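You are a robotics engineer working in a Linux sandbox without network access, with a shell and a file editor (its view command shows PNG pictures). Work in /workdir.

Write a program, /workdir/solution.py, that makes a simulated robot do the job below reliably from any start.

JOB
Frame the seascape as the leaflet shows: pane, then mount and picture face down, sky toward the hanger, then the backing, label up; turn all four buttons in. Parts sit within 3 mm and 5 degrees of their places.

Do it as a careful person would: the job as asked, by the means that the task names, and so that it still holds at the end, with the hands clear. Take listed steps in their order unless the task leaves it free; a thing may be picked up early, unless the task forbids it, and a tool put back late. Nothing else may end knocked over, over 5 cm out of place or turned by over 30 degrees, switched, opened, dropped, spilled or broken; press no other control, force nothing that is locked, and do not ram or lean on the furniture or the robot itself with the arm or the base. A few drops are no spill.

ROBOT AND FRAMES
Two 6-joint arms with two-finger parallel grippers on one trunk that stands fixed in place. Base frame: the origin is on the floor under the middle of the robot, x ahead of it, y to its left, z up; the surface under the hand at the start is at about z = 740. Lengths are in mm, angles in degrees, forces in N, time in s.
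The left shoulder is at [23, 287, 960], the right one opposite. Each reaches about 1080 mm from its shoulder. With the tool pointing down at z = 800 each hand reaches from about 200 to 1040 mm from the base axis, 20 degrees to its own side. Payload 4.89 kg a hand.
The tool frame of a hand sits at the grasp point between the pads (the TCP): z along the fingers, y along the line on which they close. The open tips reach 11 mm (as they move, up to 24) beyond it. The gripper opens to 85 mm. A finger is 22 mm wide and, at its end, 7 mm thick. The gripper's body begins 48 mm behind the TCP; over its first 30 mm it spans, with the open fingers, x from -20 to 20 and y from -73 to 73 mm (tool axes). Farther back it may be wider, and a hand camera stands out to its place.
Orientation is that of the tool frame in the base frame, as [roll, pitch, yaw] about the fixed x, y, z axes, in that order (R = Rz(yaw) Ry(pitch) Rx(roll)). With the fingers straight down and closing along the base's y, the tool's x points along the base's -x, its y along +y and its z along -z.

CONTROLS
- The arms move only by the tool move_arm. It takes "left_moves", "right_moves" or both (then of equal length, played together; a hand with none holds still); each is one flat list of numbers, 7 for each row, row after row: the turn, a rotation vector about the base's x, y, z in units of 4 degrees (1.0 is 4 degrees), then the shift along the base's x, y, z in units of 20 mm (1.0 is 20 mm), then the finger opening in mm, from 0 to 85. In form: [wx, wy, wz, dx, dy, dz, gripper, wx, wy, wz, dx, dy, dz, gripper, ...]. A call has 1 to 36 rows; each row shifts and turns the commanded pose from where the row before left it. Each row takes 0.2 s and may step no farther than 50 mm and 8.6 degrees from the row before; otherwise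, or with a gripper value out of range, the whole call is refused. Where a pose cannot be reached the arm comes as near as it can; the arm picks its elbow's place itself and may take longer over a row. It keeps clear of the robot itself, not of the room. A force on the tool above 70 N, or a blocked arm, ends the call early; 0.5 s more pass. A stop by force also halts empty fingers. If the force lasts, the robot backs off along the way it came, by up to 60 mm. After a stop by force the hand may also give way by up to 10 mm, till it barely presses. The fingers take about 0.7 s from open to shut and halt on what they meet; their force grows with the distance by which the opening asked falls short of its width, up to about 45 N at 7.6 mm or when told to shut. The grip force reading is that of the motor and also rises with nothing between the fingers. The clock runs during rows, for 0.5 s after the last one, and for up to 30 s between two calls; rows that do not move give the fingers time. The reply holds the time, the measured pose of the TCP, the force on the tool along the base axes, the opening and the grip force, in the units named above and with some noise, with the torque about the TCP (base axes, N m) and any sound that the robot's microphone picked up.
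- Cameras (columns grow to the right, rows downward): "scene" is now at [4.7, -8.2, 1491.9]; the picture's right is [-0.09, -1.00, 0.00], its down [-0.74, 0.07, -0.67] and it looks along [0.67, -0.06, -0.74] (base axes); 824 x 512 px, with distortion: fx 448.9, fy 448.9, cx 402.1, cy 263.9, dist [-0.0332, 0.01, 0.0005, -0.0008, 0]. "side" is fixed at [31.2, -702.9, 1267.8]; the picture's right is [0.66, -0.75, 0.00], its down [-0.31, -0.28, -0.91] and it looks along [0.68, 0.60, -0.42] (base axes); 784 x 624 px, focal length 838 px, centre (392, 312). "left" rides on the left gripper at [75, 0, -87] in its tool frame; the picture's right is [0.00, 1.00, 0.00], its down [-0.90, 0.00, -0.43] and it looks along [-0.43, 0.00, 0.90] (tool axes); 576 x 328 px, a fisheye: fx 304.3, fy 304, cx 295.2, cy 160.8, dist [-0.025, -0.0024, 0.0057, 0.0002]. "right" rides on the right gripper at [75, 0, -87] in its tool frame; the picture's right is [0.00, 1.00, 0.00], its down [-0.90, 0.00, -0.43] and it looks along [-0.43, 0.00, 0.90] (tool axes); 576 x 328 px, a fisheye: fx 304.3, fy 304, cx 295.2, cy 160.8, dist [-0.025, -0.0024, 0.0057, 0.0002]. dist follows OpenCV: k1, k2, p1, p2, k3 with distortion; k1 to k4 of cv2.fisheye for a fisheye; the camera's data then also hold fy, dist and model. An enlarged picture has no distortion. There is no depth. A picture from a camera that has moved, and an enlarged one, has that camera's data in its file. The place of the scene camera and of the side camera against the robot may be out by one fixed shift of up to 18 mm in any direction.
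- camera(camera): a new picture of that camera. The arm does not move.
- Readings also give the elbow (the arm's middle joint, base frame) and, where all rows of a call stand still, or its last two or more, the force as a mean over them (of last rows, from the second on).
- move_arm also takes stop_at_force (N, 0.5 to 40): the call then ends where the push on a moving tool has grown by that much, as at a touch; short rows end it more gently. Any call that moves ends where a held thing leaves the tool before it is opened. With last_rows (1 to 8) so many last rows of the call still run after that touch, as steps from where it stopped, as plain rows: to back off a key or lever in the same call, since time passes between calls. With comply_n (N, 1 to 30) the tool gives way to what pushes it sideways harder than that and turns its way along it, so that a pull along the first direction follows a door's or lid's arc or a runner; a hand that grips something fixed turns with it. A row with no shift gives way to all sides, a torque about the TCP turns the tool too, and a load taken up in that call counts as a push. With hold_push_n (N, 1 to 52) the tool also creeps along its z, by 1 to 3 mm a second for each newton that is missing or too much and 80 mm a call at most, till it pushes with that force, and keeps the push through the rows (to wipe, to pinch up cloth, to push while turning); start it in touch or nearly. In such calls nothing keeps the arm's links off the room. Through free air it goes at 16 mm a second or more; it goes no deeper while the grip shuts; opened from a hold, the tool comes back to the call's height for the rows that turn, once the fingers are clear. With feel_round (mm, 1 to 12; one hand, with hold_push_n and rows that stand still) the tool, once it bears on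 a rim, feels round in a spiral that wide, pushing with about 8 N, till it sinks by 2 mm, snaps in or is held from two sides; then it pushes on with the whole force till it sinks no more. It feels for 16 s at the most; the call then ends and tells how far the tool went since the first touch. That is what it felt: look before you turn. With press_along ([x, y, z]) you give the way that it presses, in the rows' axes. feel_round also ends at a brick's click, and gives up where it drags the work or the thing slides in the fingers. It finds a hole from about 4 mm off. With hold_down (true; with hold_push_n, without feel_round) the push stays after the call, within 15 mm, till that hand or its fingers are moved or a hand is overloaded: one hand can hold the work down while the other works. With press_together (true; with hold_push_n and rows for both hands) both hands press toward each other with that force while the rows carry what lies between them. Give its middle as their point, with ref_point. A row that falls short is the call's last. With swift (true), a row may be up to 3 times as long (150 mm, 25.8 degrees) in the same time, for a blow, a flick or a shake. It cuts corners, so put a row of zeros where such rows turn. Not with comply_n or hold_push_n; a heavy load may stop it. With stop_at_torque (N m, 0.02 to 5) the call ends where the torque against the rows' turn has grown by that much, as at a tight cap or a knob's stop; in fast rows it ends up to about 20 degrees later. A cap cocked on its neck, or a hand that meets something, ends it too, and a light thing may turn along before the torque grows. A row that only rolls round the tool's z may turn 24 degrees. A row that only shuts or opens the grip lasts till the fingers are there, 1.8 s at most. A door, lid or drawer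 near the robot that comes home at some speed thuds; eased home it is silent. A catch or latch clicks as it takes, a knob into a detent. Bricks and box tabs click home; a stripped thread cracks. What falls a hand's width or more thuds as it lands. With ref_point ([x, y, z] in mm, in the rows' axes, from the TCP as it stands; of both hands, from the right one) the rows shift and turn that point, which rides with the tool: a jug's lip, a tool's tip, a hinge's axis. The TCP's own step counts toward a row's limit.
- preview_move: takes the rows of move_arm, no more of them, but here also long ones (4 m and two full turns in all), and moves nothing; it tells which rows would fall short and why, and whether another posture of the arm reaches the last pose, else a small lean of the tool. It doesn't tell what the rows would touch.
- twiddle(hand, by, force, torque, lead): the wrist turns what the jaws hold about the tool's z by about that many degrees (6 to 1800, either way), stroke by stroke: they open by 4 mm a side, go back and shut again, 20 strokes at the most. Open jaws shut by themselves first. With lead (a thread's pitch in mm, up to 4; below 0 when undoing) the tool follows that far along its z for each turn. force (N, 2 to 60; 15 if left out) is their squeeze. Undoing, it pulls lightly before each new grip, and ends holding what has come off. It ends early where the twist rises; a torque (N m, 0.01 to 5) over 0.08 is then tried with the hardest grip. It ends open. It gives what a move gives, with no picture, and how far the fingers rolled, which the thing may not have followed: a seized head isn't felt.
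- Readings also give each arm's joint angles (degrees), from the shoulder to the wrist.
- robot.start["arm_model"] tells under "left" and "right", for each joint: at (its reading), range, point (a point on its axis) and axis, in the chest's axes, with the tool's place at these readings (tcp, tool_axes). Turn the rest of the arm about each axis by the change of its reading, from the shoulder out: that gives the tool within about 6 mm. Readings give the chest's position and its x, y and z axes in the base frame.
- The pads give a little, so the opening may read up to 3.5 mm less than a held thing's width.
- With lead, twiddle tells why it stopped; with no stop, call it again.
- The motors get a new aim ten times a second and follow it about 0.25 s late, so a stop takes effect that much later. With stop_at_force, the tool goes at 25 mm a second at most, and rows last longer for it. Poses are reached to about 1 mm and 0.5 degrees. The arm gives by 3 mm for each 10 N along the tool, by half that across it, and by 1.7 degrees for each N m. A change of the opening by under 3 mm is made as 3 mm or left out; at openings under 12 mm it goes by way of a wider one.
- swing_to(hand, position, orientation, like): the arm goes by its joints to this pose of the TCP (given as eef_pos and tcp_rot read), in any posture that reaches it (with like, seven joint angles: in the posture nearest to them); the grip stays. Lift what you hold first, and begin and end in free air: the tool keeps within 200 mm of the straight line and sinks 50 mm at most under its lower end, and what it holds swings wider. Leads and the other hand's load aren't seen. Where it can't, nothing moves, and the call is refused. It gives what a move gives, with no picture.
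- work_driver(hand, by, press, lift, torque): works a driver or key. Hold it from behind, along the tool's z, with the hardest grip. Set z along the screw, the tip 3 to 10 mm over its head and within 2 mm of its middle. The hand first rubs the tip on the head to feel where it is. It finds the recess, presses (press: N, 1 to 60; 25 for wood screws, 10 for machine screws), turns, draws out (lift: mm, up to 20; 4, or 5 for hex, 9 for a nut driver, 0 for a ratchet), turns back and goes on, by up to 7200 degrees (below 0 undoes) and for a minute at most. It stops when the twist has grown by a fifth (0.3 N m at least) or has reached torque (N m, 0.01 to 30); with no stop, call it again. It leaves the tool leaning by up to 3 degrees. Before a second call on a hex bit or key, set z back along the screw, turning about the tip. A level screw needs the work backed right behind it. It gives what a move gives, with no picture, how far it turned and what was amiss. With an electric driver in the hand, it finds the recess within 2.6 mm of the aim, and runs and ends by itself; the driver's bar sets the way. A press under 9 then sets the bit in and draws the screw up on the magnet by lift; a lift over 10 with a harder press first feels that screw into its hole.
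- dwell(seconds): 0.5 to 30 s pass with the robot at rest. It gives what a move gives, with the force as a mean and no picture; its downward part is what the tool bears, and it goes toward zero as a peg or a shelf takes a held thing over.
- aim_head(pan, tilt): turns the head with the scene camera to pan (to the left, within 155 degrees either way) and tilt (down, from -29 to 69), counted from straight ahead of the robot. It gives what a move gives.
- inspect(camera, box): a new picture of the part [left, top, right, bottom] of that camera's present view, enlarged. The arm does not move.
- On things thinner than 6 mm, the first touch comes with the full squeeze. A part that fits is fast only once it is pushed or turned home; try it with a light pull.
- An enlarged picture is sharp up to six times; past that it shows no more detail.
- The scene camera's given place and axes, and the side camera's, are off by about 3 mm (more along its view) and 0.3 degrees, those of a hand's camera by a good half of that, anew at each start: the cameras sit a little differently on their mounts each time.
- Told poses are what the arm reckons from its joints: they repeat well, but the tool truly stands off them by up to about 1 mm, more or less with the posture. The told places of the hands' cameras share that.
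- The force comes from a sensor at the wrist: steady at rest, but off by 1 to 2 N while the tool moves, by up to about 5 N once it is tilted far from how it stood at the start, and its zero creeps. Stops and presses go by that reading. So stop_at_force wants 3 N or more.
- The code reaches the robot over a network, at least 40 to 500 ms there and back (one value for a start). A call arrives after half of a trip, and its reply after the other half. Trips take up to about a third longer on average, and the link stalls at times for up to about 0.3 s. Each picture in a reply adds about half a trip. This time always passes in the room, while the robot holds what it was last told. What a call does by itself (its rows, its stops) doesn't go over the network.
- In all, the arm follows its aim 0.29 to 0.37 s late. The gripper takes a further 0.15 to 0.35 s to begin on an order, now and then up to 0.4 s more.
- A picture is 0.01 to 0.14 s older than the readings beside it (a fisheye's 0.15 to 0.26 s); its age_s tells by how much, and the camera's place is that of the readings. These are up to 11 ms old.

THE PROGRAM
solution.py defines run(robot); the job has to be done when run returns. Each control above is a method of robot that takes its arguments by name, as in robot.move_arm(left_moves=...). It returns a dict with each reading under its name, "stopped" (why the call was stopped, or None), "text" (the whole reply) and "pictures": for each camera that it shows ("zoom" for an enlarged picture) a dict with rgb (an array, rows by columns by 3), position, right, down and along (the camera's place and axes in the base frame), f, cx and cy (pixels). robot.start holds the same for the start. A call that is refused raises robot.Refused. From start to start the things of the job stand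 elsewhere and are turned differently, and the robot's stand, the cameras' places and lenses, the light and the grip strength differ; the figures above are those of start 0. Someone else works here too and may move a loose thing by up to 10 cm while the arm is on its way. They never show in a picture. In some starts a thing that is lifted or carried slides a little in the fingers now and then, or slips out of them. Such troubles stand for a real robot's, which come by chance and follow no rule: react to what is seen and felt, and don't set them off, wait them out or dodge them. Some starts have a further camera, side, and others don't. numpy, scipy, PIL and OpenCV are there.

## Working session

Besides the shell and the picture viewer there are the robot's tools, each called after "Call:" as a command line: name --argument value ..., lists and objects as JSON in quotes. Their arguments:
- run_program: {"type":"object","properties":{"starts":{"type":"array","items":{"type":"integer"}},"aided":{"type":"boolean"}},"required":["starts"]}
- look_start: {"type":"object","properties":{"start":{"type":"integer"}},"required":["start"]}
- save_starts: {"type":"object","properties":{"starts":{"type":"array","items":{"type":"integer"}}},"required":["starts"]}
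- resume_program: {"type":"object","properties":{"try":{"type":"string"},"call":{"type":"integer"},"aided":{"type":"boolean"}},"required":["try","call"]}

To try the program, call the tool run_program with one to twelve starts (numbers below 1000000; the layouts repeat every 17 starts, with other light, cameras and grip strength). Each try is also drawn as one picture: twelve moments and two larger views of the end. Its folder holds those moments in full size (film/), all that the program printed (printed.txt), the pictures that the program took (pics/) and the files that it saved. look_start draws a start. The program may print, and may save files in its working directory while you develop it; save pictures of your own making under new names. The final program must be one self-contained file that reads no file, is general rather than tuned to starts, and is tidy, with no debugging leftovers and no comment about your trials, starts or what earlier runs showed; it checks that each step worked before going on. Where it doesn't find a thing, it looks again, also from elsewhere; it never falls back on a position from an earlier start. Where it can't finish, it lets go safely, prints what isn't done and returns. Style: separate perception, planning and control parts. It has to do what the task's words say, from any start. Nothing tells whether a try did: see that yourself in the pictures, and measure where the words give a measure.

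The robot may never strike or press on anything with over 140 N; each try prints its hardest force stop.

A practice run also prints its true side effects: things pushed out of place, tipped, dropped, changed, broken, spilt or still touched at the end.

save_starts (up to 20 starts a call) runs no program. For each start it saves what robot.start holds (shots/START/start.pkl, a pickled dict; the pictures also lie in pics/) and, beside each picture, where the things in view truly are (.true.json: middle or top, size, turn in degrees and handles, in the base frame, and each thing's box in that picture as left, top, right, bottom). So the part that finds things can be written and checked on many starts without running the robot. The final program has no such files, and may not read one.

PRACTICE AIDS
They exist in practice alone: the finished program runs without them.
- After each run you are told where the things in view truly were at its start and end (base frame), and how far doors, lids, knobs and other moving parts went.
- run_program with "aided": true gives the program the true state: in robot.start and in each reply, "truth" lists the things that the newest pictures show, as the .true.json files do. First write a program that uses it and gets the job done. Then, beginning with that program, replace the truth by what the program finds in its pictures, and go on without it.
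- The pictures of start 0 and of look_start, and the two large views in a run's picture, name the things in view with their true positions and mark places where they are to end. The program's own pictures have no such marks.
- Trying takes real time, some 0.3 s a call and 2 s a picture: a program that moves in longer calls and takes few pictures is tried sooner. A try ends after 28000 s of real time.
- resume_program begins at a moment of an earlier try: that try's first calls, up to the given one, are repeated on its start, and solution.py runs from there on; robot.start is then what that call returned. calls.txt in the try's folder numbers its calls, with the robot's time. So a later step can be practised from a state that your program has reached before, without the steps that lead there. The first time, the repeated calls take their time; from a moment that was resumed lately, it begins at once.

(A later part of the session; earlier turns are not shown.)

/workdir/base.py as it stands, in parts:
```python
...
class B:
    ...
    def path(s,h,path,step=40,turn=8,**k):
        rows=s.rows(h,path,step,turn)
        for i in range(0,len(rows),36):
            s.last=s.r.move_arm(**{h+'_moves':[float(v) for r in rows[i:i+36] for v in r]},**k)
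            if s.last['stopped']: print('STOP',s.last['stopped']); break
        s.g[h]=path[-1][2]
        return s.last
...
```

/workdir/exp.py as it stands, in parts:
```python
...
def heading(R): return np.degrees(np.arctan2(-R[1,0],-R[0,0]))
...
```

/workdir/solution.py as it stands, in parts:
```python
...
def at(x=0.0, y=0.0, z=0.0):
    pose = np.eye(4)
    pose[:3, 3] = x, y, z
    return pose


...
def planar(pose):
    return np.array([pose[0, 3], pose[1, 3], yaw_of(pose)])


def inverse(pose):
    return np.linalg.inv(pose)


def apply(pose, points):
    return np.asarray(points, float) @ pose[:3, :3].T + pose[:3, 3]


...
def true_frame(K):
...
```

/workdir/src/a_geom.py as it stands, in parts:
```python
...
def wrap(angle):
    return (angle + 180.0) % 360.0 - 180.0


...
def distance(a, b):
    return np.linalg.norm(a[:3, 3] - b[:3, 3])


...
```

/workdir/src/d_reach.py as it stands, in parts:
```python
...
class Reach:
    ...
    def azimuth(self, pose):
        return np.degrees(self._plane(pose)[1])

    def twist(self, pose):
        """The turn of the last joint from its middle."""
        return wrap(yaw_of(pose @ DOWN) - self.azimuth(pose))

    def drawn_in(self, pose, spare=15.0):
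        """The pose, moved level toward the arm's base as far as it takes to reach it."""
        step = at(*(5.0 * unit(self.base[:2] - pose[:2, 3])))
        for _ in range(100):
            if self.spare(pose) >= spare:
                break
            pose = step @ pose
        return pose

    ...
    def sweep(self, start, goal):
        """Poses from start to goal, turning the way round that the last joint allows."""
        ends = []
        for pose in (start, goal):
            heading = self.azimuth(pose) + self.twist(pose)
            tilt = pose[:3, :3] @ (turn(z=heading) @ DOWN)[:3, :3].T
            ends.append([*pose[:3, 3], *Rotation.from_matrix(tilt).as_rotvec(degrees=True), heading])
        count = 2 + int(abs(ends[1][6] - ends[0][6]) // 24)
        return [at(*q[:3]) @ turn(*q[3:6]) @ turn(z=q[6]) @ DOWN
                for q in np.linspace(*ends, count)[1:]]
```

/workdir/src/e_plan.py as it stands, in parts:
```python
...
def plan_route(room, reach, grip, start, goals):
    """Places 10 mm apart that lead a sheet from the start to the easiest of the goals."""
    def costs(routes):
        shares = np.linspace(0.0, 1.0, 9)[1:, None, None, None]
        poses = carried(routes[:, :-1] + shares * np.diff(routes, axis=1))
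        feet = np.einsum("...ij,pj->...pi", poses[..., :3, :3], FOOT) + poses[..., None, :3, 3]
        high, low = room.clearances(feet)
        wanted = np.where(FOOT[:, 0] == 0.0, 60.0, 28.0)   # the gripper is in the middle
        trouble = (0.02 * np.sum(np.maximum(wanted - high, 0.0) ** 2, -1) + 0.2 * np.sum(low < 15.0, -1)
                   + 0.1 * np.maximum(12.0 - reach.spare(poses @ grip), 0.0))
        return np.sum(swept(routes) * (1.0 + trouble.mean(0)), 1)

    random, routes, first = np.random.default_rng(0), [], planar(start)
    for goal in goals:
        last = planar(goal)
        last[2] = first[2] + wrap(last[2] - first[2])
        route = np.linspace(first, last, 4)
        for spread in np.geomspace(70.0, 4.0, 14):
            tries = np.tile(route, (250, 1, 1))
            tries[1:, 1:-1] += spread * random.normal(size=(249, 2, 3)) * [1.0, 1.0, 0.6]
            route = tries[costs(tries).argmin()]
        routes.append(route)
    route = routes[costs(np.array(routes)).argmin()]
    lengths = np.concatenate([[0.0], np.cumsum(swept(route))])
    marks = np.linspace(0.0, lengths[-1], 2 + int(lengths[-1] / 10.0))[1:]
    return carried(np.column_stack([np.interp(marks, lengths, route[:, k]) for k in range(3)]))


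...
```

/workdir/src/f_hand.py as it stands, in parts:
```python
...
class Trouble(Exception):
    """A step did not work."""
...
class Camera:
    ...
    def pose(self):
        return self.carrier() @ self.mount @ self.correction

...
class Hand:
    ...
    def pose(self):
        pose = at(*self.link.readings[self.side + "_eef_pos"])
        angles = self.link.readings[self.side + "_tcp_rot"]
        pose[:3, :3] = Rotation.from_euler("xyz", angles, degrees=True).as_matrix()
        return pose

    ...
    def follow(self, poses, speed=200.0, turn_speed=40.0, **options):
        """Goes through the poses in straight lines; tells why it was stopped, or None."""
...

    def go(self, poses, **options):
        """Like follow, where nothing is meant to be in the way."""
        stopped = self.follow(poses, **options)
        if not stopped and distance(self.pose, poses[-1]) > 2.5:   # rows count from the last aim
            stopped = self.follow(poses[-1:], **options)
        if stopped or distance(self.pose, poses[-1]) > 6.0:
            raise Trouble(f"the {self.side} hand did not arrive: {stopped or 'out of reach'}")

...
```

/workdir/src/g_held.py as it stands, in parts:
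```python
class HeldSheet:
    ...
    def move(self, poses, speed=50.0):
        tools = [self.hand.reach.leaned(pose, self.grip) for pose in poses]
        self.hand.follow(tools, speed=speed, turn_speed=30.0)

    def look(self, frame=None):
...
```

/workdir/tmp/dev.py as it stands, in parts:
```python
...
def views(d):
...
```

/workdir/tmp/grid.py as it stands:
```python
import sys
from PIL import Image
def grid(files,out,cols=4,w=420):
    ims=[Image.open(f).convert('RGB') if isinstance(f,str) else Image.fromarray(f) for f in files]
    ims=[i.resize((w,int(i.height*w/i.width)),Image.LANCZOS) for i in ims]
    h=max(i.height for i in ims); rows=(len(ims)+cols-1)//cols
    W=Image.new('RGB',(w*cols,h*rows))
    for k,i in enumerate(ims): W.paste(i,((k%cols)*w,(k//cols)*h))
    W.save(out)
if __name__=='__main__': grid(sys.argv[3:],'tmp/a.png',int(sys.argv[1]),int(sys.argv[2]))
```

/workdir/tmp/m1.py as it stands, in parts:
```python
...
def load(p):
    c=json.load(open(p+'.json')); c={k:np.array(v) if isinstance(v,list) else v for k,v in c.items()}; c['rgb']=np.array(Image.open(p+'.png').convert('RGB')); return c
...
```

Call:
run_program --starts '[0,5,9,12,19,29]' --aided true

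```text
start 0: the program ran to its end; ended at 596 s after 268 calls; force stops 0; side effects: none; picture: runs/012_start0/film.png
truly, at the start (base frame, mm): picture frame middle [612.0, -68.0, 753.0], turned -8.0 degrees; clear pane middle [521.0, -364.0, 813.0], turned -113.0 degrees; window mount middle [541.0, 170.0, 813.0], turned -111.0 degrees; seascape middle [771.0, -364.0, 813.0], turned -58.0 degrees; backing board middle [653.0, 205.0, 813.0], turned -101.0 degrees; far left turn button middle [582.0, 24.0, 766.0], turned to 0.0 degrees (shut 0.0, open 90.0); far right turn button middle [666.0, 12.0, 766.0], turned to 0.0 degrees (shut 0.0, open 90.0); slotted holder middle [653.0, 205.0, 753.0], turned -101.0 degrees; slotted holder middle [539.0, 171.0, 753.0], turned -111.0 degrees; slotted holder middle [519.0, -364.0, 753.0], turned -113.0 degrees; slotted holder middle [769.0, -365.0, 753.0], turned -58.0 degrees; near right turn button middle [645.0, -138.0, 766.0], turned to 0.0 degrees (shut 0.0, open 90.0); near left turn button middle [560.0, -126.0, 766.0], turned to 0.0 degrees (shut 0.0, open 90.0); leaflet middle [937.0, -54.0, 873.0], turned -92.0 degrees
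truly, at the end (base frame, mm): picture frame middle [611.0, -63.0, 753.0], turned -7.0 degrees; clear pane middle [613.0, -53.0, 754.0], turned -7.0 degrees; window mount middle [613.0, -52.0, 755.0], turned -7.0 degrees; seascape middle [613.0, -52.0, 757.0], turned -7.0 degrees; backing board middle [613.0, -52.0, 760.0], turned -7.0 degrees; slotted holder middle [518.0, -363.0, 753.0], turned -113.0 degrees
truly, parts that move: far left turn button turns from 0 (shut) to 90 (open) degrees: 0 at the start, 0 to 90 on the way, 90 at the end; far right turn button turns from 0 (shut) to 90 (open) degrees: 0 at the start, 0 to 90 on the way, 90 at the end; near right turn button turns from 0 (shut) to 90 (open) degrees: 0 at the start, 0 to 90 on the way, 90 at the end; near left turn button turns from 0 (shut) to 90 (open) degrees: 0 at the start, 0 to 90 on the way, 90 at the end
The seascape is framed.

start 5: the program ran to its end; ended at 637 s after 291 calls; force stops 0; side effects: none; picture: runs/012_start5/film.png
truly, at the start (base frame, mm): picture frame middle [855.0, 34.0, 753.0], turned 3.0 degrees; clear pane middle [682.0, -193.0, 813.0], turned -102.0 degrees; window mount middle [694.0, 409.0, 813.0], turned -85.0 degrees; seascape middle [882.0, -228.0, 813.0], turned -110.0 degrees; backing board middle [786.0, 286.0, 813.0], turned -93.0 degrees; slotted holder middle [681.0, -193.0, 753.0], turned -102.0 degrees; near left turn button middle [817.0, -34.0, 766.0], turned to 0.0 degrees (shut 0.0, open 90.0); slotted holder middle [880.0, -227.0, 753.0], turned -110.0 degrees; near right turn button middle [902.0, -29.0, 766.0], turned to 0.0 degrees (shut 0.0, open 90.0); far left turn button middle [808.0, 118.0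, 766.0], turned to 0.0 degrees (shut 0.0, open 90.0); slotted holder middle [692.0, 409.0, 753.0], turned -85.0 degrees; slotted holder middle [786.0, 286.0, 753.0], turned -93.0 degrees
truly, at the end (base frame, mm): picture frame middle [816.0, 14.0, 753.0], turned 3.0 degrees; clear pane middle [815.0, 25.0, 754.0], turned 3.0 degrees; window mount middle [816.0, 25.0, 755.0], turned 3.0 degrees; seascape middle [815.0, 24.0, 757.0], turned 3.0 degrees; backing board middle [815.0, 25.0, 760.0], turned 3.0 degrees
truly, parts that move: near left turn button turns from 0 (shut) to 90 (open) degrees: 0 at the start, 0 to 90 on the way, 90 at the end; near right turn button turns from 0 (shut) to 90 (open) degrees: 0 at the start, 0 to 90 on the way, 90 at the end; far left turn button turns from 0 (shut) to 90 (open) degrees: 0 at the start, 0 to 90 on the way, 90 at the end; far right turn button turns from 0 (shut) to 90 (open) degrees: 0 at the start, 0 to 90 on the way, 90 at the end
The seascape is framed.

start 9: the program ran to its end; ended at 665 s after 302 calls; force stops 0; side effects: none; picture: runs/012_start9/film.png
truly, at the start (base frame, mm): picture frame middle [824.0, 55.0, 753.0], turned -116.0 degrees; clear pane middle [665.0, -223.0, 813.0], turned -124.0 degrees; window mount middle [649.0, 313.0, 813.0], turned -87.0 degrees; seascape middle [793.0, -202.0, 813.0], turned -61.0 degrees; backing board middle [795.0, 311.0, 813.0], turned -124.0 degrees; slotted holder middle [647.0, 313.0, 753.0], turned -87.0 degrees; near left turn button middle [783.0, 122.0, 766.0], turned to 0.0 degrees (shut 0.0, open 90.0); slotted holder middle [795.0, 311.0, 753.0], turned -124.0 degrees; slotted holder middle [663.0, -222.0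, 753.0], turned -124.0 degrees; near right turn button middle [746.0, 45.0, 766.0], turned to 0.0 degrees (shut 0.0, open 90.0); slotted holder middle [792.0, -203.0, 753.0], turned -61.0 degrees
truly, at the end (base frame, mm): picture frame middle [788.0, 55.0, 753.0], turned -116.0 degrees; clear pane middle [797.0, 51.0, 754.0], turned -116.0 degrees; window mount middle [797.0, 50.0, 755.0], turned -116.0 degrees; seascape middle [797.0, 49.0, 757.0], turned -116.0 degrees; backing board middle [798.0, 50.0, 760.0], turned -116.0 degrees
truly, parts that move: near left turn button turns from 0 (shut) to 90 (open) degrees: 0 at the start, 0 to 90 on the way, 90 at the end; near right turn button turns from 0 (shut) to 90 (open) degrees: 0 at the start, 0 to 90 on the way, 90 at the end; far left turn button turns from 0 (shut) to 90 (open) degrees: 0 at the start, 0 to 90 on the way, 90 at the end; far right turn button turns from 0 (shut) to 90 (open) degrees: 0 at the start, 0 to 90 on the way, 90 at the end
The seascape is framed.

start 12: the program ran to its end; ended at 617 s after 286 calls; force stops 0; side effects: none; picture: runs/012_start12/film.png
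truly, at the start (base frame, mm): picture frame middle [855.0, -19.0, 753.0], turned 169.0 degrees; clear pane middle [771.0, -351.0, 813.0], turned -65.0 degrees; window mount middle [782.0, 229.0, 813.0], turned -62.0 degrees; seascape middle [898.0, -349.0, 813.0], turned -115.0 degrees; backing board middle [974.0, 242.0, 813.0], turned -114.0 degrees
truly, at the end (base frame, mm): picture frame middle [812.0, -6.0, 753.0], turned 169.0 degrees; clear pane middle [810.0, -17.0, 754.0], turned 169.0 degrees; window mount middle [810.0, -17.0, 755.0], turned 169.0 degrees; seascape middle [810.0, -17.0, 757.0], turned 169.0 degrees; backing board middle [810.0, -17.0, 760.0], turned 169.0 degrees
truly, parts that move: near right turn button turns from 0 (shut) to 90 (open) degrees: 0 at the start, 0 to 90 on the way, 90 at the end; near left turn button turns from 0 (shut) to 90 (open) degrees: 0 at the start, 0 to 90 on the way, 90 at the end; far right turn button turns from 0 (shut) to 90 (open) degrees: 0 at the start, 0 to 90 on the way, 90 at the end; far left turn button turns from 0 (shut) to 90 (open) degrees: 0 at the start, 0 to 90 on the way, 90 at the end
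The seascape is framed.

start 19: the program ran to its end; ended at 694 s after 367 calls; force stops 0; side effects: none; picture: runs/012_start19/film.png
truly, at the start (base frame, mm): picture frame middle [762.0, 78.0, 753.0], turned 81.0 degrees; clear pane middle [735.0, -175.0, 813.0], turned -57.0 degrees; window mount middle [679.0, 408.0, 813.0], turned -97.0 degrees; seascape middle [903.0, -176.0, 813.0], turned -94.0 degrees; backing board middle [873.0, 419.0, 813.0], turned -96.0 degrees; slotted holder middle [677.0, 409.0, 753.0], turned -97.0 degrees; far left turn button middle [670.0, 50.0, 766.0], turned to 0.0 degrees (shut 0.0, open 90.0); slotted holder middle [734.0, -176.0, 753.0], turned -57.0 degrees; far right turn button middle [684.0, 134.0, 766.0], turned to 0.0 degrees (shut 0.0, open 90.0); slotted holder middle [873.0, 419.0, 753.0], turned -96.0 degrees; near right turn button middle [834.0, 110.0, 766.0], turned to 0.0 degrees (shut 0.0, open 90.0); near left turn button middle [820.0, 26.0, 766.0], turned to 0.0 degrees (shut 0.0, open 90.0)
truly, at the end (base frame, mm): picture frame middle [757.0, 79.0, 753.0], turned 81.0 degrees; clear pane middle [747.0, 81.0, 754.0], turned 81.0 degrees; window mount middle [746.0, 81.0, 756.0], turned 81.0 degrees; seascape middle [746.0, 81.0, 757.0], turned 81.0 degrees; backing board middle [729.0, 122.0, 771.0], turned -16.0 degrees
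truly, parts that move: far left turn button turns from 0 (shut) to 90 (open) degrees: 0 at the start, 0 to 0 on the way, 0 at the end; far right turn button turns from 0 (shut) to 90 (open) degrees: 0 at the start, 0 to 0 on the way, -0 at the end; near right turn button turns from 0 (shut) to 90 (open) degrees: 0 at the start, 0 to 0 on the way, 0 at the end; near left turn button turns from 0 (shut) to 90 (open) degrees: 0 at the start, 0 to 0 on the way, 0 at the end
Trying again: the backing does not enter the rabbet
Trying again: the backing is not seen standing in a holder
Stopped: the backing is not seen standing in a holder.
Not done: the backing is not laid in; the buttons are not all turned in.

start 29: the program ran to its end; ended at 610 s after 295 calls; force stops 0; side effects: none; picture: runs/012_start29/film.png
truly, at the start (base frame, mm): picture frame middle [855.0, -19.0, 753.0], turned 169.0 degrees; clear pane middle [771.0, -351.0, 813.0], turned -65.0 degrees; window mount middle [782.0, 229.0, 813.0], turned -62.0 degrees; seascape middle [898.0, -349.0, 813.0], turned -115.0 degrees; backing board middle [974.0, 242.0, 813.0], turned -114.0 degrees; slotted holder middle [769.0, -352.0, 753.0], turned -65.0 degrees; slotted holder middle [897.0, -348.0, 753.0], turned -115.0 degrees
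truly, at the end (base frame, mm): picture frame middle [810.0, 4.0, 753.0], turned 169.0 degrees; clear pane middle [808.0, -6.0, 754.0], turned 169.0 degrees; window mount middle [808.0, -6.0, 755.0], turned 169.0 degrees; seascape middle [808.0, -6.0, 757.0], turned 169.0 degrees; backing board middle [807.0, -6.0, 760.0], turned 169.0 degrees
truly, parts that move: near right turn button turns from 0 (shut) to 90 (open) degrees: 0 at the start, 0 to 89.7 on the way, 89.7 at the end; near left turn button turns from 0 (shut) to 90 (open) degrees: 0 at the start, 0 to 90 on the way, 90 at the end; far right turn button turns from 0 (shut) to 90 (open) degrees: 0 at the start, 0 to 90 on the way, 90 at the end; far left turn button turns from 0 (shut) to 90 (open) degrees: 0 at the start, 0 to 90 on the way, 90 at the end
The seascape is framed.
```

```bash
cd /workdir; awk '/survey backing 1|survey backing 0/{p=1} p' runs/012_start19/trace.txt | cut -c1-140; python3 tmp/trace.py runs/012_start19 | tail -20
```

```text
#215 survey backing 1.00[-3 -1 0]
#218 holder backing [1.1 -1.9 -0.1]
#223 look backing scene face 0.70 [-2.5 2.5 -0.2] sc 0.84 true [-1.5 1.0 -0.7] gap 2.8
#225 look backing scene face 0.74 [-3.0 2.5 -0.2] sc 0.87 true [-2.6 0.6 -0.1] gap 2.8
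#227 look backing scene face 0.78 [-2.5 2.5 -0.5] sc 0.86 true [-1.9 1.2 -0.3] gap 2.8
#229 look backing scene face 0.79 [-2.5 2.0 -0.2] sc 0.87 true [-1.6 -0.1 -0.8] gap 2.8
#231 look backing scene face 0.80 [-2.5 2.0 -0.5] sc 0.84 true [-1.8 1.0 -0.2] gap 2.8
#233 look backing scene face 0.79 [-2.5 1.5 -0.2] sc 0.84 true [-1.8 0.7 -0.7] gap 2.8
#235 look backing scene face 0.74 [-2.0 1.5 -0.2] sc 0.82 true [-1.4 0.9 -0.7] gap 2.8
#237 look backing right face 0.76 [0.0 0.5 0.0] sc 0.83 true [-2.0 0.4 0.1] gap 2.8
#239 look backing right face 0.85 [-0.5 0.0 0.0] sc 0.87 true [-1.2 0.0 -0.5] gap 2.8
#241 look backing right face 0.90 [-0.5 -0.5 0.0] sc 0.88 true [-0.7 0.1 0.0] gap 2.8
#243 look backing right face 0.90 [-0.5 0.0 0.0] sc 0.88 true [-0.8 0.1 -0.4] gap 2.8
#245 look backing right face 0.90 [-0.5 0.0 0.0] sc 0.88 true [-1.7 -0.2 0.3] gap 2.8
#247 look backing right face 0.90 [-0.5 0.0 0.0] sc 0.88 true [-1.6 -0.1 0.2] gap 2.8
#249 look backing right face 0.90 [-0.5 0.0 0.0] sc 0.88 true [-1.6 -0.2 0.3] gap 2.8
#250 frame left [-1.2 1.6 0.4]
#251 look backing right+ face 0.90 [-2.0 0.5 0.0] sc 0.86 true [-1.6 -0.2 0.3] gap 2.8
#253 touch backing True [4.7 4.4]
#254 look backing right+ face 0.89 [-2.0 -1.0 0.0] sc 0.82 true [-1.1 0.2 -0.5] gap 2.8
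#257 look backing right face 0.90 [-0.5 -0.0 -0.2] sc 0.88 true [-1.4 0.3 0.1] gap 2.8
#259 look backing right face 0.90 [-0.5 -0.0 -0.2] sc 0.88 true [-1.4 0.3 0.1] gap 2.8
#261 look backing right face 0.90 [-0.5 -0.0 -0.2] sc 0.88 true [-1.4 0.3 -0.7] gap 2.8
#263 look backing right face 0.90 [0.0 -0.5 -0.2] sc 0.88 true [-1.5 0.2 -0.6] gap 2.8
#264 frame left [-1.2 1.5 0.4]
#265 look backing right+ face 0.90 [-2.0 0.0 0.0] sc 0.86 true [-1.5 0.2 -0.6] gap 2.8
#267 touch backing True [4.9 4.3]
#268 look backing right+ face 0.89 [-1.5 -1.0 -0.5] sc 0.82 true [-0.8 0.3 -0.6] gap 2.8
#271 look backing right face 0.89 [-0.5 -0.5 -0.2] sc 0.88 true [-1.1 0.9 -0.3] gap 2.8
#273 look backing right face 0.89 [-0.5 -0.5 -0.2] sc 0.88 true [-1.1 0.9 -0.3] gap 2.8
#275 look backing right face 0.90 [-0.5 -0.5 -0.2] sc 0.88 true [-1.2 0.4 -0.5] gap 2.8
#277 look backing right face 0.90 [-0.5 -0.0 -0.2] sc 0.88 true [-1.2 0.4 -0.5] gap 2.8
#278 frame left [-1.2 1.8 0.4]
#279 look backing right+ face 0.90 [-2.0 0.0 0.0] sc 0.86 true [-1.2 0.4 -0.5] gap 2.8
#281 touch backing True [5.0 4.7]
#282 look backing right+ face 0.89 [-2.0 0.0 0.0] sc 0.81 true [-1.5 0.6 -0.8] gap 2.8
#285 look backing right face 0.90 [-0.5 -0.0 -0.2] sc 0.88 true [-0.7 0.1 -0.6] gap 2.8
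#287 look backing right face 0.90 [-0.5 -0.5 -0.2] sc 0.88 true [-0.7 0.1 -0.6] gap 2.8
#289 look backing right face 0.90 [-0.5 -0.0 -0.2] sc 0.87 true [-0.7 -0.1 -0.2] gap 2.8
#291 look backing right face 0.90 [-0.5 -0.0 -0.2] sc 0.88 true [-0.7 -0.1 -0.2] gap 2.8
#292 frame left [-1.3 1.8 0.4]
#293 look backing right+ face 0.90 [-2.0 0.5 0.0] sc 0.85 true [-0.7 -0.1 -0.2] gap 2.8
#295 touch backing True [4.7 4.7]
#296 look backing right+ face 0.89 [-2.0 0.0 0.0] sc 0.81 true [-1.5 0.5 -0.7] gap 2.8
#299 look backing right face 0.90 [-0.5 -0.0 -0.2] sc 0.87 true [-1.7 0.4 0.1] gap 2.8
#301 look backing right face 0.90 [-0.5 -0.5 0.0] sc 0.87 true [-1.7 0.4 -0.7] gap 2.8
#303 look backing right face 0.90 [-0.5 0.0 0.0] sc 0.87 true [-1.7 0.3 -0.7] gap 2.8
#305 look backing right face 0.90 [0.0 -0.5 0.0] sc 0.87 true [-0.5 0.4 -0.8] gap 2.8
#306 frame left [-1.4 1.9 0.4]
#307 look backing right+ face 0.90 [-2.0 0.0 0.0] sc 0.85 true [-0.5 0.4 -0.8] gap 2.8
#309 touch backing True [4.6 4.3]
#310 look backing right+ face 0.89 [-2.0 0.0 0.0] sc 0.82 true [-1.4 0.1 -0.4] gap 2.8
#313 look backing right face 0.90 [0.0 0.0 -0.2] sc 0.88 true [-1.4 0.3 -0.3] gap 2.8
#315 look backing right face 0.90 [0.0 0.0 0.0] sc 0.88 true [-1.3 -0.0 -0.1] gap 2.8
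#317 look backing right face 0.90 [0.0 0.0 0.0] sc 0.88 true [-1.4 -0.0 0.2] gap 2.8
#319 look backing right face 0.90 [0.0 0.0 -0.2] sc 0.88 true [-1.3 -0.1 -0.6] gap 2.8
#320 frame left [-1.2 1.6 0.4]
#321 look backing right+ face 0.90 [-2.0 0.0 0.0] sc 0.86 true [-1.3 -0.1 -0.6] gap 2.8
#323 touch backing True [4.5 4.5]
#324 look backing right+ face 0.89 [-2.0 0.0 0.0] sc 0.82 true [-1.1 -0.1 -0.5] gap 2.8
#336 survey backing 0.77[82 798 172]
#337 survey backing 0.77[82 798 172]
#339 survey backing 0.78[401 -430 44]
#341 survey backing 0.78[495 -207 108]
#343 survey backing 0.79[321 -328 28]
#346 survey backing 0.79[335 176 28]
#348 survey backing 0.83[-177 744 -164]
#350 survey backing 0.81[6 714 -180]
#352 survey backing 0.76[83 794 172]
#353 survey backing 0.77[97 790 -180]
#355 survey backing 0.77[408 -428 40]
#357 survey backing 0.78[492 -212 108]
#359 survey backing 0.78[119 334 -180]
#362 survey backing 0.79[335 176 28]
#364 survey backing 0.83[-189 741 -164]
#366 survey backing 0.81[5 718 -180]
== runs/012_start19
   104 211.0 look window mount slid [ 0.  1. 37.] -> [-0. -1. 40.] [780.0, 910.0] gap 0.8
   157 320.8 look seascape slid [ 0. -0. 26.] -> [ 1.  0. 30.] [779.0, 909.0] gap 2.0
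```

View /workdir/runs/012_start19/film.png

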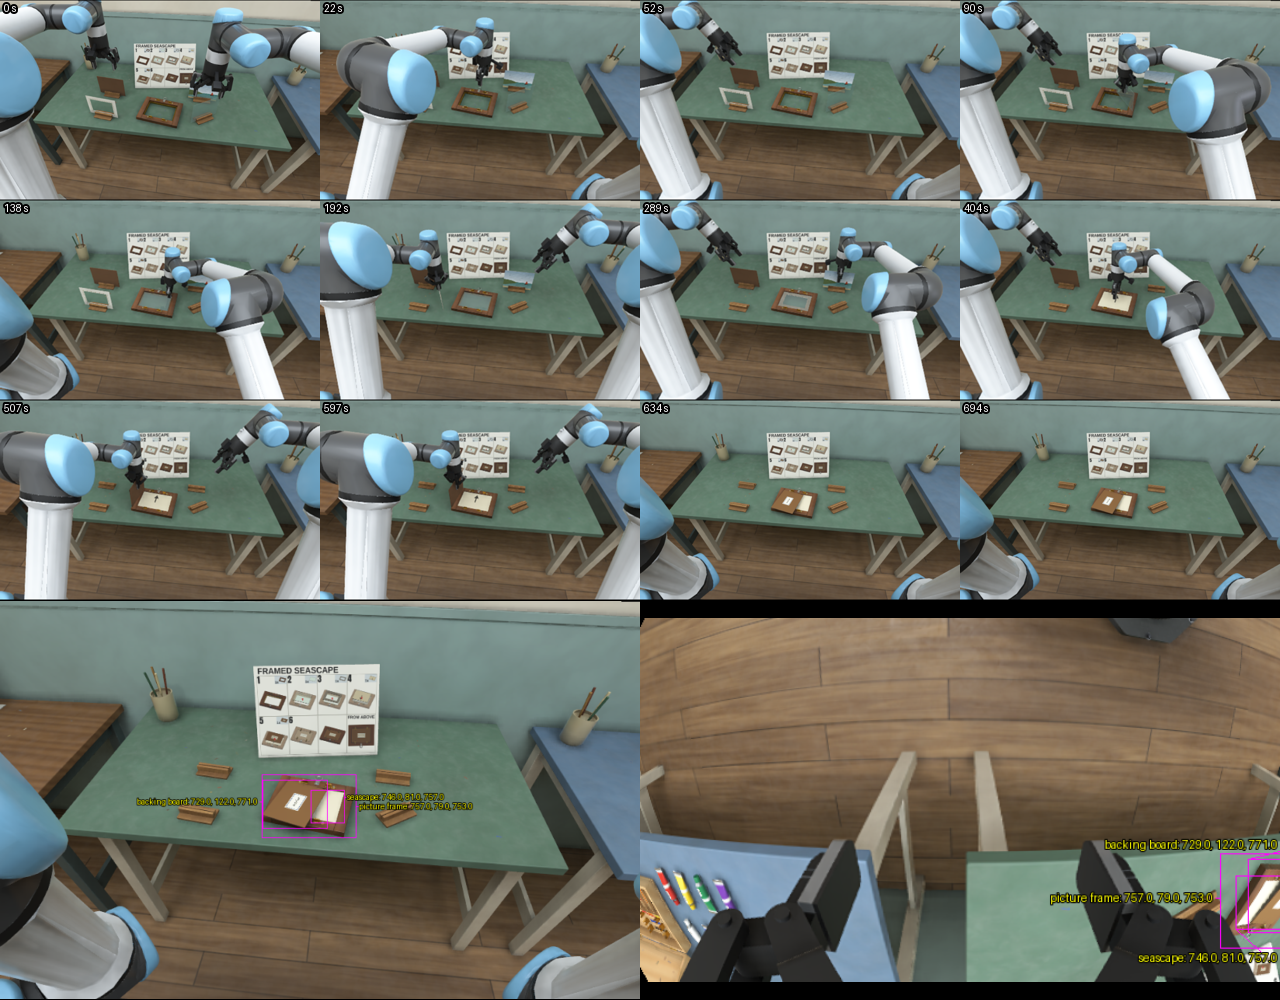

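```bash
cd /workdir && cat tmp/dev.py && python3 - <<'E'
import sys; sys.path.insert(0,'tmp')
import dev, json, numpy as np, cv2
exec(open('solution.py').read())
V=dev.views('runs/012_start19')
ims=[]
for v in V:
    if v['n'] in (250,251,254):
        K=v['known']; F=true_frame(K); b=K['backing board']
        print(v['n'],v['cam'],planar(F).round(1),apply(inverse(F),b['centre']).round(1),{k:b[k] for k in b if k not in('name','box')})
        ims.append(v['pic']['rgb'])
for l in open('runs/012_start19/log.jsonl'):
    d=json.loads(l)
    if d['n'] in (249,252,253,267):
        r=d['r']; p=at(*r['left_eef_pos']); p[:3,:3]=Rotation.from_euler('xyz',r['left_tcp_rot'],degrees=True).as_matrix()
        q=inverse(F)@p
        print(d['n'],q.round(2)[:3].tolist(),r['left_force'],r['left_moment'],r['stopped'])
h=max(i.shape[0] for i in ims)
cv2.imwrite('tmp/o.png',np.hstack([cv2.copyMakeBorder(i[:,:,::-1].copy(),0,h-i.shape[0],0,0,cv2.BORDER_CONSTANT) for i in (ims[0],ims[2])]))
E
```

```text
import pickle,glob,cv2,sys,numpy as np
sys.path.insert(0,'/workdir/tmp')
from grid import grid
def source(*parts):
    g={}; exec(compile(''.join(open(f'/workdir/src/{p}.py').read() for p in parts),'src','exec'),g); return g
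def views(d):
    out=[]
    with open(d+'/views.pkl','rb') as f:
        while True:
            try: e=pickle.load(f)
            except EOFError: break
            e['pic']['rgb']=cv2.imdecode(e['pic']['rgb'],1); out.append(e)
    import json
    rd={};R={}
    for l in open(d+'/log.jsonl'):
        x=json.loads(l); rd={**rd,**x['r']}; R[x['n']]=rd
    for e in out: e['r']=R[e['n']]
    return out
def dots(img,px,col=(255,0,0),r=2):
    for p in px:
        if np.isfinite(p).all(): cv2.circle(img,(int(p[0]),int(p[1])),r,col,-1)
    return img
250 left [746.5  80.5 -99. ] [-100.3  -15.4  107. ] {'centre': [747.0, 182.0, 847.0], 'size': [180.0, 130.0, 3.0], 'yaw': -13.0, 'tilt': 91, 'foot_top_z': [782.0, 912.0]}
251 right [746.5  80.5 -99. ] [-100.3  -15.4  107. ] {'centre': [747.0, 182.0, 847.0], 'size': [180.0, 130.0, 3.0], 'yaw': -13.0, 'tilt': 91, 'foot_top_z': [782.0, 912.0]}
254 right [746.5  80.5 -99. ] [-100.3  -15.4   87. ] {'centre': [747.0, 182.0, 827.0], 'size': [180.0, 130.0, 3.0], 'yaw': -13.0, 'tilt': 91, 'foot_top_z': [762.0, 892.0]}Traceback (most recent call last):
  File "<stdin>", line 14, in <module>
KeyError: 'left_eef_pos'
```

View /workdir/tmp/o.png

```text
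The path /workdir/tmp/o.png does not exist. Please provide a valid path.
```

```bash
cd /workdir && python3 - <<'E'
import json
for l in open('runs/012_start19/log.jsonl'):
    d=json.loads(l)
    r=d['r']
    if 216<=d['n']<=256 and 'left_eef_pos' in r:
        print(d['n'],r['left_eef_pos'],r['left_tcp_rot'],r['left_joint angles'],r['stopped'])
        if d['n'] in (240,242,252): print('    ',r['text'][r['text'].find('right_elbow'):].replace('\n',' | ')[:700])
    if d['n']==0: pass
import pickle
s=pickle.load(open('shots/2/start.pkl','rb'))
print(s['arm_model']['left']['range'],s['arm_model']['right']['range'])
E
```

```text
216 [379.8, 619.8, 1019.1] [179.9, 0.0, -180.0] [-52.8, -17.2, 0.0, 122.7, 105.5, 90.1, -52.7] None
217 [872.4, 400.1, 934.5] [-179.8, 0.1, -96.1] [-8.1, 47.8, 0.0, 52.3, 100.3, 90.0, 75.8] None
219 [875.4, 420.6, 910.2] [179.7, -0.1, -96.1] [-9.5, 49.4, 0.0, 52.9, 102.0, 90.0, 74.4] None
220 [875.1, 420.4, 838.3] [-179.9, 0.0, -96.1] [-9.5, 52.5, 0.0, 58.3, 110.9, 90.0, 74.4] None
221 [875.0, 420.4, 838.4] [-179.9, 0.0, -96.1] [-9.5, 52.5, 0.0, 58.2, 110.8, 90.0, 74.4] None
222 [875.1, 420.4, 871.7] [-179.9, 0.0, -96.1] [-9.5, 50.7, 0.0, 56.5, 107.3, 90.0, 74.4] None
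224 [864.6, 402.6, 869.1] [-179.9, 0.0, -90.2] [-8.3, 49.3, 0.0, 59.5, 108.9, 90.0, 81.4] None
226 [854.1, 385.0, 870.3] [179.9, 0.0, -84.7] [-7.2, 47.8, 0.0, 62.0, 109.8, 90.0, 88.1] None
228 [842.6, 367.6, 869.8] [-180.0, 0.0, -79.1] [-6.0, 46.3, 0.0, 64.9, 111.2, 90.0, 94.9] None
230 [832.5, 350.0, 869.2] [179.9, 0.0, -73.4] [-4.8, 45.2, 0.0, 67.0, 112.1, 90.0, 101.9] None
232 [810.8, 314.9, 869.7] [180.0, 0.0, -61.9] [-2.2, 42.8, 0.0, 71.4, 114.1, 90.0, 115.8] None
234 [788.8, 279.6, 872.7] [-179.9, 0.0, -50.4] [0.5, 40.5, 0.0, 75.0, 115.5, 90.0, 130.1] None
236 [767.7, 244.5, 871.9] [-179.8, 0.0, -39.2] [3.4, 38.8, 0.0, 78.0, 117.0, 90.1, 144.2] None
238 [755.9, 210.6, 871.5] [179.9, -0.2, -24.8] [6.1, 38.6, 0.0, 78.6, 117.3, 89.9, 161.3] None
240 [746.4, 183.3, 872.0] [179.8, 0.1, -13.0] [8.3, 38.5, 0.0, 78.5, 116.9, 89.8, 175.3] None
     right_elbow: [240.0, -427.2, 1345.1] | left joints allow a turn about the tool's z of: [350.0, 0.0] | chest position: [-0.0, 0.2, 959.9] | chest axes: [[1.0, 0.0, 0.0], [0.0, 1.0, 0.0], [0.0, 0.0, 1.0]] | head pan, tilt: [5.3, 45.5]
242 [746.3, 182.5, 872.4] [179.4, -0.1, -13.1] [8.2, 38.4, 0.0, 78.6, 117.1, 89.4, 175.2] None
     right_elbow: [240.0, -427.2, 1345.1] | left joints allow a turn about the tool's z of: [350.0, 0.0] | chest position: [-0.0, 0.2, 959.9] | chest axes: [[1.0, 0.0, 0.0], [0.0, 1.0, 0.0], [0.0, 0.0, 1.0]] | head pan, tilt: [5.3, 45.5]
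244 [745.3, 182.5, 871.7] [179.4, -0.1, -13.0] [8.2, 38.4, 0.0, 78.9, 117.2, 89.4, 175.2] None
246 [745.4, 182.5, 871.8] [179.4, -0.1, -13.1] [8.2, 38.4, 0.0, 78.8, 117.2, 89.4, 175.2] None
248 [745.4, 182.6, 871.7] [178.9, -0.2, -12.6] [8.1, 38.3, 0.0, 79.0, 117.4, 88.9, 175.5] None
252 [745.4, 182.7, 871.8] [179.1, -0.1, -12.7] [8.1, 38.3, 0.0, 79.0, 117.3, 89.1, 175.4] None
     right_elbow: [240.0, -427.2, 1345.1] | left joints allow a turn about the tool's z of: [350.0, 0.0] | chest position: [-0.0, 0.2, 959.9] | chest axes: [[1.0, 0.0, 0.0], [0.0, 1.0, 0.0], [0.0, 0.0, 1.0]] | head pan, tilt: [5.3, 45.5]
253 [746.0, 182.8, 852.5] [179.1, -0.1, -12.7] [8.1, 39.6, 0.0, 79.9, 119.6, 89.1, 175.4] stopped in row 14 (left hand): the force on the tool changed by as much as was asked; the commanded pose now lies on the row's line, as far along as the tool got
255 [745.6, 182.7, 871.7] [179.5, 0.0, -13.2] [8.3, 38.4, 0.0, 78.8, 117.1, 89.5, 175.1] None
256 [745.7, 182.8, 871.9] [179.5, 0.0, -13.2] [8.3, 38.4, 0.0, 78.8, 117.1, 89.5, 175.1] None
[[-170.0, 170.0], [-95.0, 112.0], [0.0, 0.0], [2.0, 164.0], [-66.0, 273.0], [-170.0, 170.0], [-175.0, 175.0]] [[-170.0, 170.0], [-95.0, 112.0], [0.0, 0.0], [2.0, 164.0], [-66.0, 273.0], [-170.0, 170.0], [-175.0, 175.0]]
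```

```bash
cd /workdir && python3 - <<'E'
def sub(path, old, new, count=1):
    s=open(path).read(); assert old in s, (path, old); open(path,'w').write(s.replace(old,new,count))
sub('src/d_reach.py','''    def drawn_in(''','''    def heading(self, pose):
        """The tool's yaw, counted on past a half turn as the last joint has to make it."""
        return self.azimuth(pose) + self.twist(pose)

    def drawn_in(''')
sub('src/d_reach.py','heading = self.azimuth(pose) + self.twist(pose)\n            tilt','heading = self.heading(pose)\n            tilt')
sub('src/e_plan.py','''    for goal in goals:
        last = planar(goal)
        last[2] = first[2] + wrap(last[2] - first[2])
''','''    for goal in [g for g in goals if abs(reach.twist(g @ grip)) < 168.0] or goals:
        last = planar(goal)
        last[2] = first[2] + reach.heading(goal @ grip) - reach.heading(start @ grip)
''')
sub('src/f_hand.py','''    def go(self''','''    def is_at(self, pose):
        spin = Rotation.from_matrix(pose[:3, :3] @ self.pose[:3, :3].T)
        return distance(self.pose, pose) < 7.0 and np.degrees(spin.magnitude()) < 4.0

    def go(self''')
sub('src/f_hand.py','if stopped or distance(self.pose, poses[-1]) > 6.0:','if stopped or not self.is_at(poses[-1]):')
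sub('src/g_held.py','''        self.hand.follow(tools, speed=speed, turn_speed=30.0)
''','''        if not self.hand.follow(tools, speed=speed, turn_speed=30.0) and not self.hand.is_at(tools[-1]):
            raise Trouble(f"the {self.hand.side} hand cannot take the {self.kind} where it has to go")
''')
E
cat > tmp/sumry.py <<'E'
import sys,re
for d in sys.argv[1:]:
    print('==',d)
    L=open(d+'/trace.txt').read().splitlines()
    for l in L:
        w=l.split()
        if w[1] in('touch','seat') or (w[1]=='look' and '+' in w[3]) or 'None' in l or 'error' in l: print('  ',l[:120])
        elif w[1]=='laid': print('  ',re.sub(r' ring \[.*?\]','',l))
E
python3 tmp/sumry.py runs/012_start{0,5,9,12,29} | grep -v laid; python3 tmp/sumry.py runs/012_start{0,5,9,12,19,29} | grep laid | cut -d' ' -f6- | sort
```

```text
== runs/012_start0
   #54 look pane left+ face 0.76 [-0.0 0.5 -0.2] sc 0.72 true [-1.1 0.3 -0.1] gap 2.0
   #56 touch pane True [0.7 -0.2]
   #74 seat pane [-0.1 -0.4]
   #101 look mount right+ face 0.84 [0.0 -1.5 0.0] sc 0.90 true [0.3 -0.3 -0.1] gap 0.8
   #103 touch mount True [0.5 -0.2]
   #121 seat mount [-0.1 0.1]
   #152 look seascape left+ face 0.77 [0.0 0.0 -0.5] sc 0.79 true [0.0 0.3 0.7] gap 2.0
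   #154 touch seascape True [-0.4 -1.1]
   #172 seat seascape [0.1 0.2]
   #203 look backing right+ face 0.84 [1.0 0.0 0.0] sc 0.87 true [0.9 -0.8 0.8] gap 2.8
   #205 touch backing True [-0.1 -0.1]
   #223 seat backing [0.2 0.3]
== runs/012_start5
   #64 look pane left+ face 0.82 [1.5 -1.5 0.0] sc 0.66 true [0.9 0.3 -0.6] gap 2.2
   #66 touch pane True [0.2 0.2]
   #84 seat pane [-0.4 -0.3]
   #117 look mount right+ face 0.88 [-0.5 -0.5 0.0] sc 0.88 true [-0.4 0.1 0.2] gap 1.1
   #119 touch mount True [-0.4 -0.4]
   #137 seat mount [-0.8 -0.8]
   #168 look seascape left+ face 0.82 [0.5 -0.5 0.0] sc 0.75 true [0.5 -0.0 0.2] gap 2.2
   #170 touch seascape True [0.6 0.2]
   #188 seat seascape [0.3 0.0]
   #220 look backing right+ face 0.88 [0.5 -1.5 0.0] sc 0.89 true [1.3 0.2 -0.4] gap 2.9
   #222 touch backing True [1.3 1.3]
   #240 seat backing [-0.4 -0.5]
== runs/012_start9
   #58 look pane left+ face 0.64 [-1.0 -1.5 0.0] sc 0.75 true [-0.9 1.5 -1.3] gap 2.0
   #60 touch pane True [-0.0 0.9]
   #78 seat pane [-1.2 -1.2]
   #109 look mount scene+ face 0.76 [0.5 -2.0 0.0] sc 0.89 true [1.0 0.8 0.0] gap 0.8
   #111 touch mount False [-1.6 -1.3]
   #112 look mount scene+ face 0.62 [1.0 -2.0 0.0] sc 0.79 true [1.5 0.5 -0.5] gap 0.8
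   #117 look mount scene+ face 0.76 [0.5 -2.0 0.0] sc 0.89 true [0.7 -0.3 0.0] gap 0.8
   #119 touch mount False [-1.6 -1.3]
   #120 look mount scene+ face 0.62 [0.5 -1.5 0.0] sc 0.78 true [1.6 0.6 -0.3] gap 0.8
   #125 look mount scene+ face 0.76 [1.0 -2.0 0.0] sc 0.88 true [0.9 -0.5 -0.6] gap 0.8
   #127 touch mount False [-1.6 -1.3]
   #128 look mount scene+ face 0.62 [1.0 -2.5 0.0] sc 0.79 true [0.8 0.3 -0.4] gap 0.8
   #133 look mount scene+ face 0.76 [0.5 -2.0 0.0] sc 0.90 true [0.8 0.3 -0.8] gap 0.8
   #135 touch mount False [-1.8 -1.5]
   #136 look mount scene+ face 0.62 [0.5 -1.5 0.0] sc 0.78 true [1.1 0.2 -0.3] gap 0.8
   #141 look mount scene+ face 0.76 [0.5 -2.5 0.0] sc 0.88 true [1.4 0.1 -0.3] gap 0.8
   #143 touch mount True [-2.1 -2.1]
   #144 look mount scene+ face 0.62 [0.5 -2.0 0.0] sc 0.79 true [1.6 0.1 -0.4] gap 0.8
   #162 seat mount [-0.2 -0.3]
   #189 look seascape scene+ face 0.77 [0.0 0.0 0.2] sc 0.85 true [-0.4 0.8 0.2] gap 2.0
   #191 touch seascape True [-0.3 0.3]
   #209 seat seascape [-0.8 -0.7]
   #234 look backing scene+ face 0.59 [0.5 -1.5 0.0] sc 0.84 true [0.8 -0.1 -0.2] gap 2.8
   #236 touch backing True [0.5 0.8]
   #254 seat backing [-0.1 -0.1]
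== runs/012_start12
   #64 look pane left+ face 0.89 [2.5 -0.5 -0.2] sc 0.61 true [0.0 0.3 0.1] gap 2.1
   #66 touch pane True [0.1 0.1]
   #84 seat pane [0.3 0.2]
   #115 look mount right+ face 0.85 [0.0 -1.5 -0.5] sc 0.85 true [1.1 -1.1 -0.2] gap 0.8
   #117 touch mount True [0.4 0.1]
   #135 seat mount [-0.4 -0.6]
   #164 look seascape left+ face 0.88 [1.5 0.5 0.0] sc 0.76 true [-0.1 -0.1 0.4] gap 2.1
   #166 touch seascape True [-0.5 -0.8]
   #184 seat seascape [0.5 0.7]
   #215 look backing right+ face 0.84 [-0.5 1.0 -0.5] sc 0.88 true [0.5 -0.0 1.4] gap 2.9
   #217 touch backing True [-0.8 -1.1]
   #235 seat backing [-0.3 -0.4]
== runs/012_start29
   #64 look pane left+ face 0.89 [-1.5 -1.5 0.0] sc 0.68 true [-1.7 -0.8 -0.5] gap 2.1
   #66 touch pane True [-0.3 0.0]
   #84 seat pane [-0.7 -0.6]
   #115 look mount right+ face 0.84 [-1.5 -0.5 0.0] sc 0.84 true [0.6 0.2 0.6] gap 1.3
   #117 touch mount True [-0.2 -0.2]
   #135 seat mount [0.2 -0.2]
   #170 look seascape left+ face 0.89 [-4.0 -3.0 0.0] sc 0.76 true [-4.2 0.1 -2.1] gap 2.1
   #172 touch seascape True [-1.4 -1.4]
   #190 seat seascape [-0.3 -0.4]
   #223 look backing right+ face 0.85 [0.9 -6.0 0.8] sc 0.88 true [2.7 0.2 -5.4] gap 2.9
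   #225 touch backing True [0.2 0.8]
   #243 seat backing [0.0 0.1]
backing border [0.50 -0.23 -0.12] mid [0.22 0.09 0.74] true [0.7 -0.2 20.0] tilt 0
backing border [0.50 -0.23 -0.19] mid [0.22 0.10 0.68] true [-0.4 -0.8 20.0] tilt 0
backing border [0.51 -0.26 -0.15] mid [0.22 0.09 0.72] true [0.1 -0.5 20.0] tilt 0
backing border [0.52 -0.25 -0.13] mid [0.23 0.11 0.70] true [0.7 -0.1 20.0] tilt 0
backing border [0.52 -0.26 -0.14] mid [0.23 0.09 0.73] true [-1.1 0.3 20.0] tilt 0
mount border [0.23 0.06 0.23] mid [0.03 0.08 0.19] true [-0.0 -0.6 16.0] tilt 0
mount border [0.24 0.05 0.18] mid [0.06 0.08 0.17] true [0.1 -0.7 16.0] tilt 0
mount border [0.24 0.06 0.14] mid [0.06 0.10 0.20] true [0.8 -0.6 16.0] tilt 0
mount border [0.24 0.06 0.18] mid [0.05 0.08 0.18] true [0.4 -0.0 16.0] tilt 0
mount border [0.24 0.06 0.20] mid [0.03 0.08 0.14] true [-0.6 -0.4 16.0] tilt 0
mount border [0.25 0.07 0.18] mid [0.07 0.09 0.18] true [-0.1 -0.1 16.0] tilt 0
pane border [0.07 0.10 0.02] mid [0.03 0.07 0.15] true [0.6 -0.0 14.0] tilt 0
pane border [0.08 0.08 -0.04] mid [0.03 0.06 0.11] true [-1.1 0.1 14.0] tilt 0
pane border [0.08 0.10 0.05] mid [0.06 0.08 0.17] true [0.6 -0.9 14.0] tilt 0
pane border [0.09 0.10 0.06] mid [0.06 0.08 0.20] true [-0.9 -0.3 14.0] tilt 0
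pane border [0.09 0.11 0.05] mid [0.06 0.08 0.19] true [0.0 -0.1 14.0] tilt 0
pane border [0.09 0.12 0.08] mid [0.07 0.10 0.19] true [-0.4 -0.4 14.0] tilt 0
seascape border [0.24 0.02 0.63] mid [0.24 0.03 0.65] true [0.1 -0.7 17.0] tilt 0
seascape border [0.24 0.03 0.62] mid [0.23 0.04 0.64] true [0.9 -0.5 17.0] tilt 0
seascape border [0.24 0.03 0.64] mid [0.24 0.03 0.65] true [-0.4 -0.6 17.0] tilt 0
seascape border [0.24 0.03 0.67] mid [0.24 0.03 0.67] true [-0.7 0.3 17.0] tilt 0
seascape border [0.25 0.03 0.61] mid [0.25 0.03 0.62] true [0.2 -0.5 17.0] tilt 0
seascape border [0.25 0.03 0.65] mid [0.25 0.03 0.66] true [-0.4 -0.2 17.0] tilt 0
```

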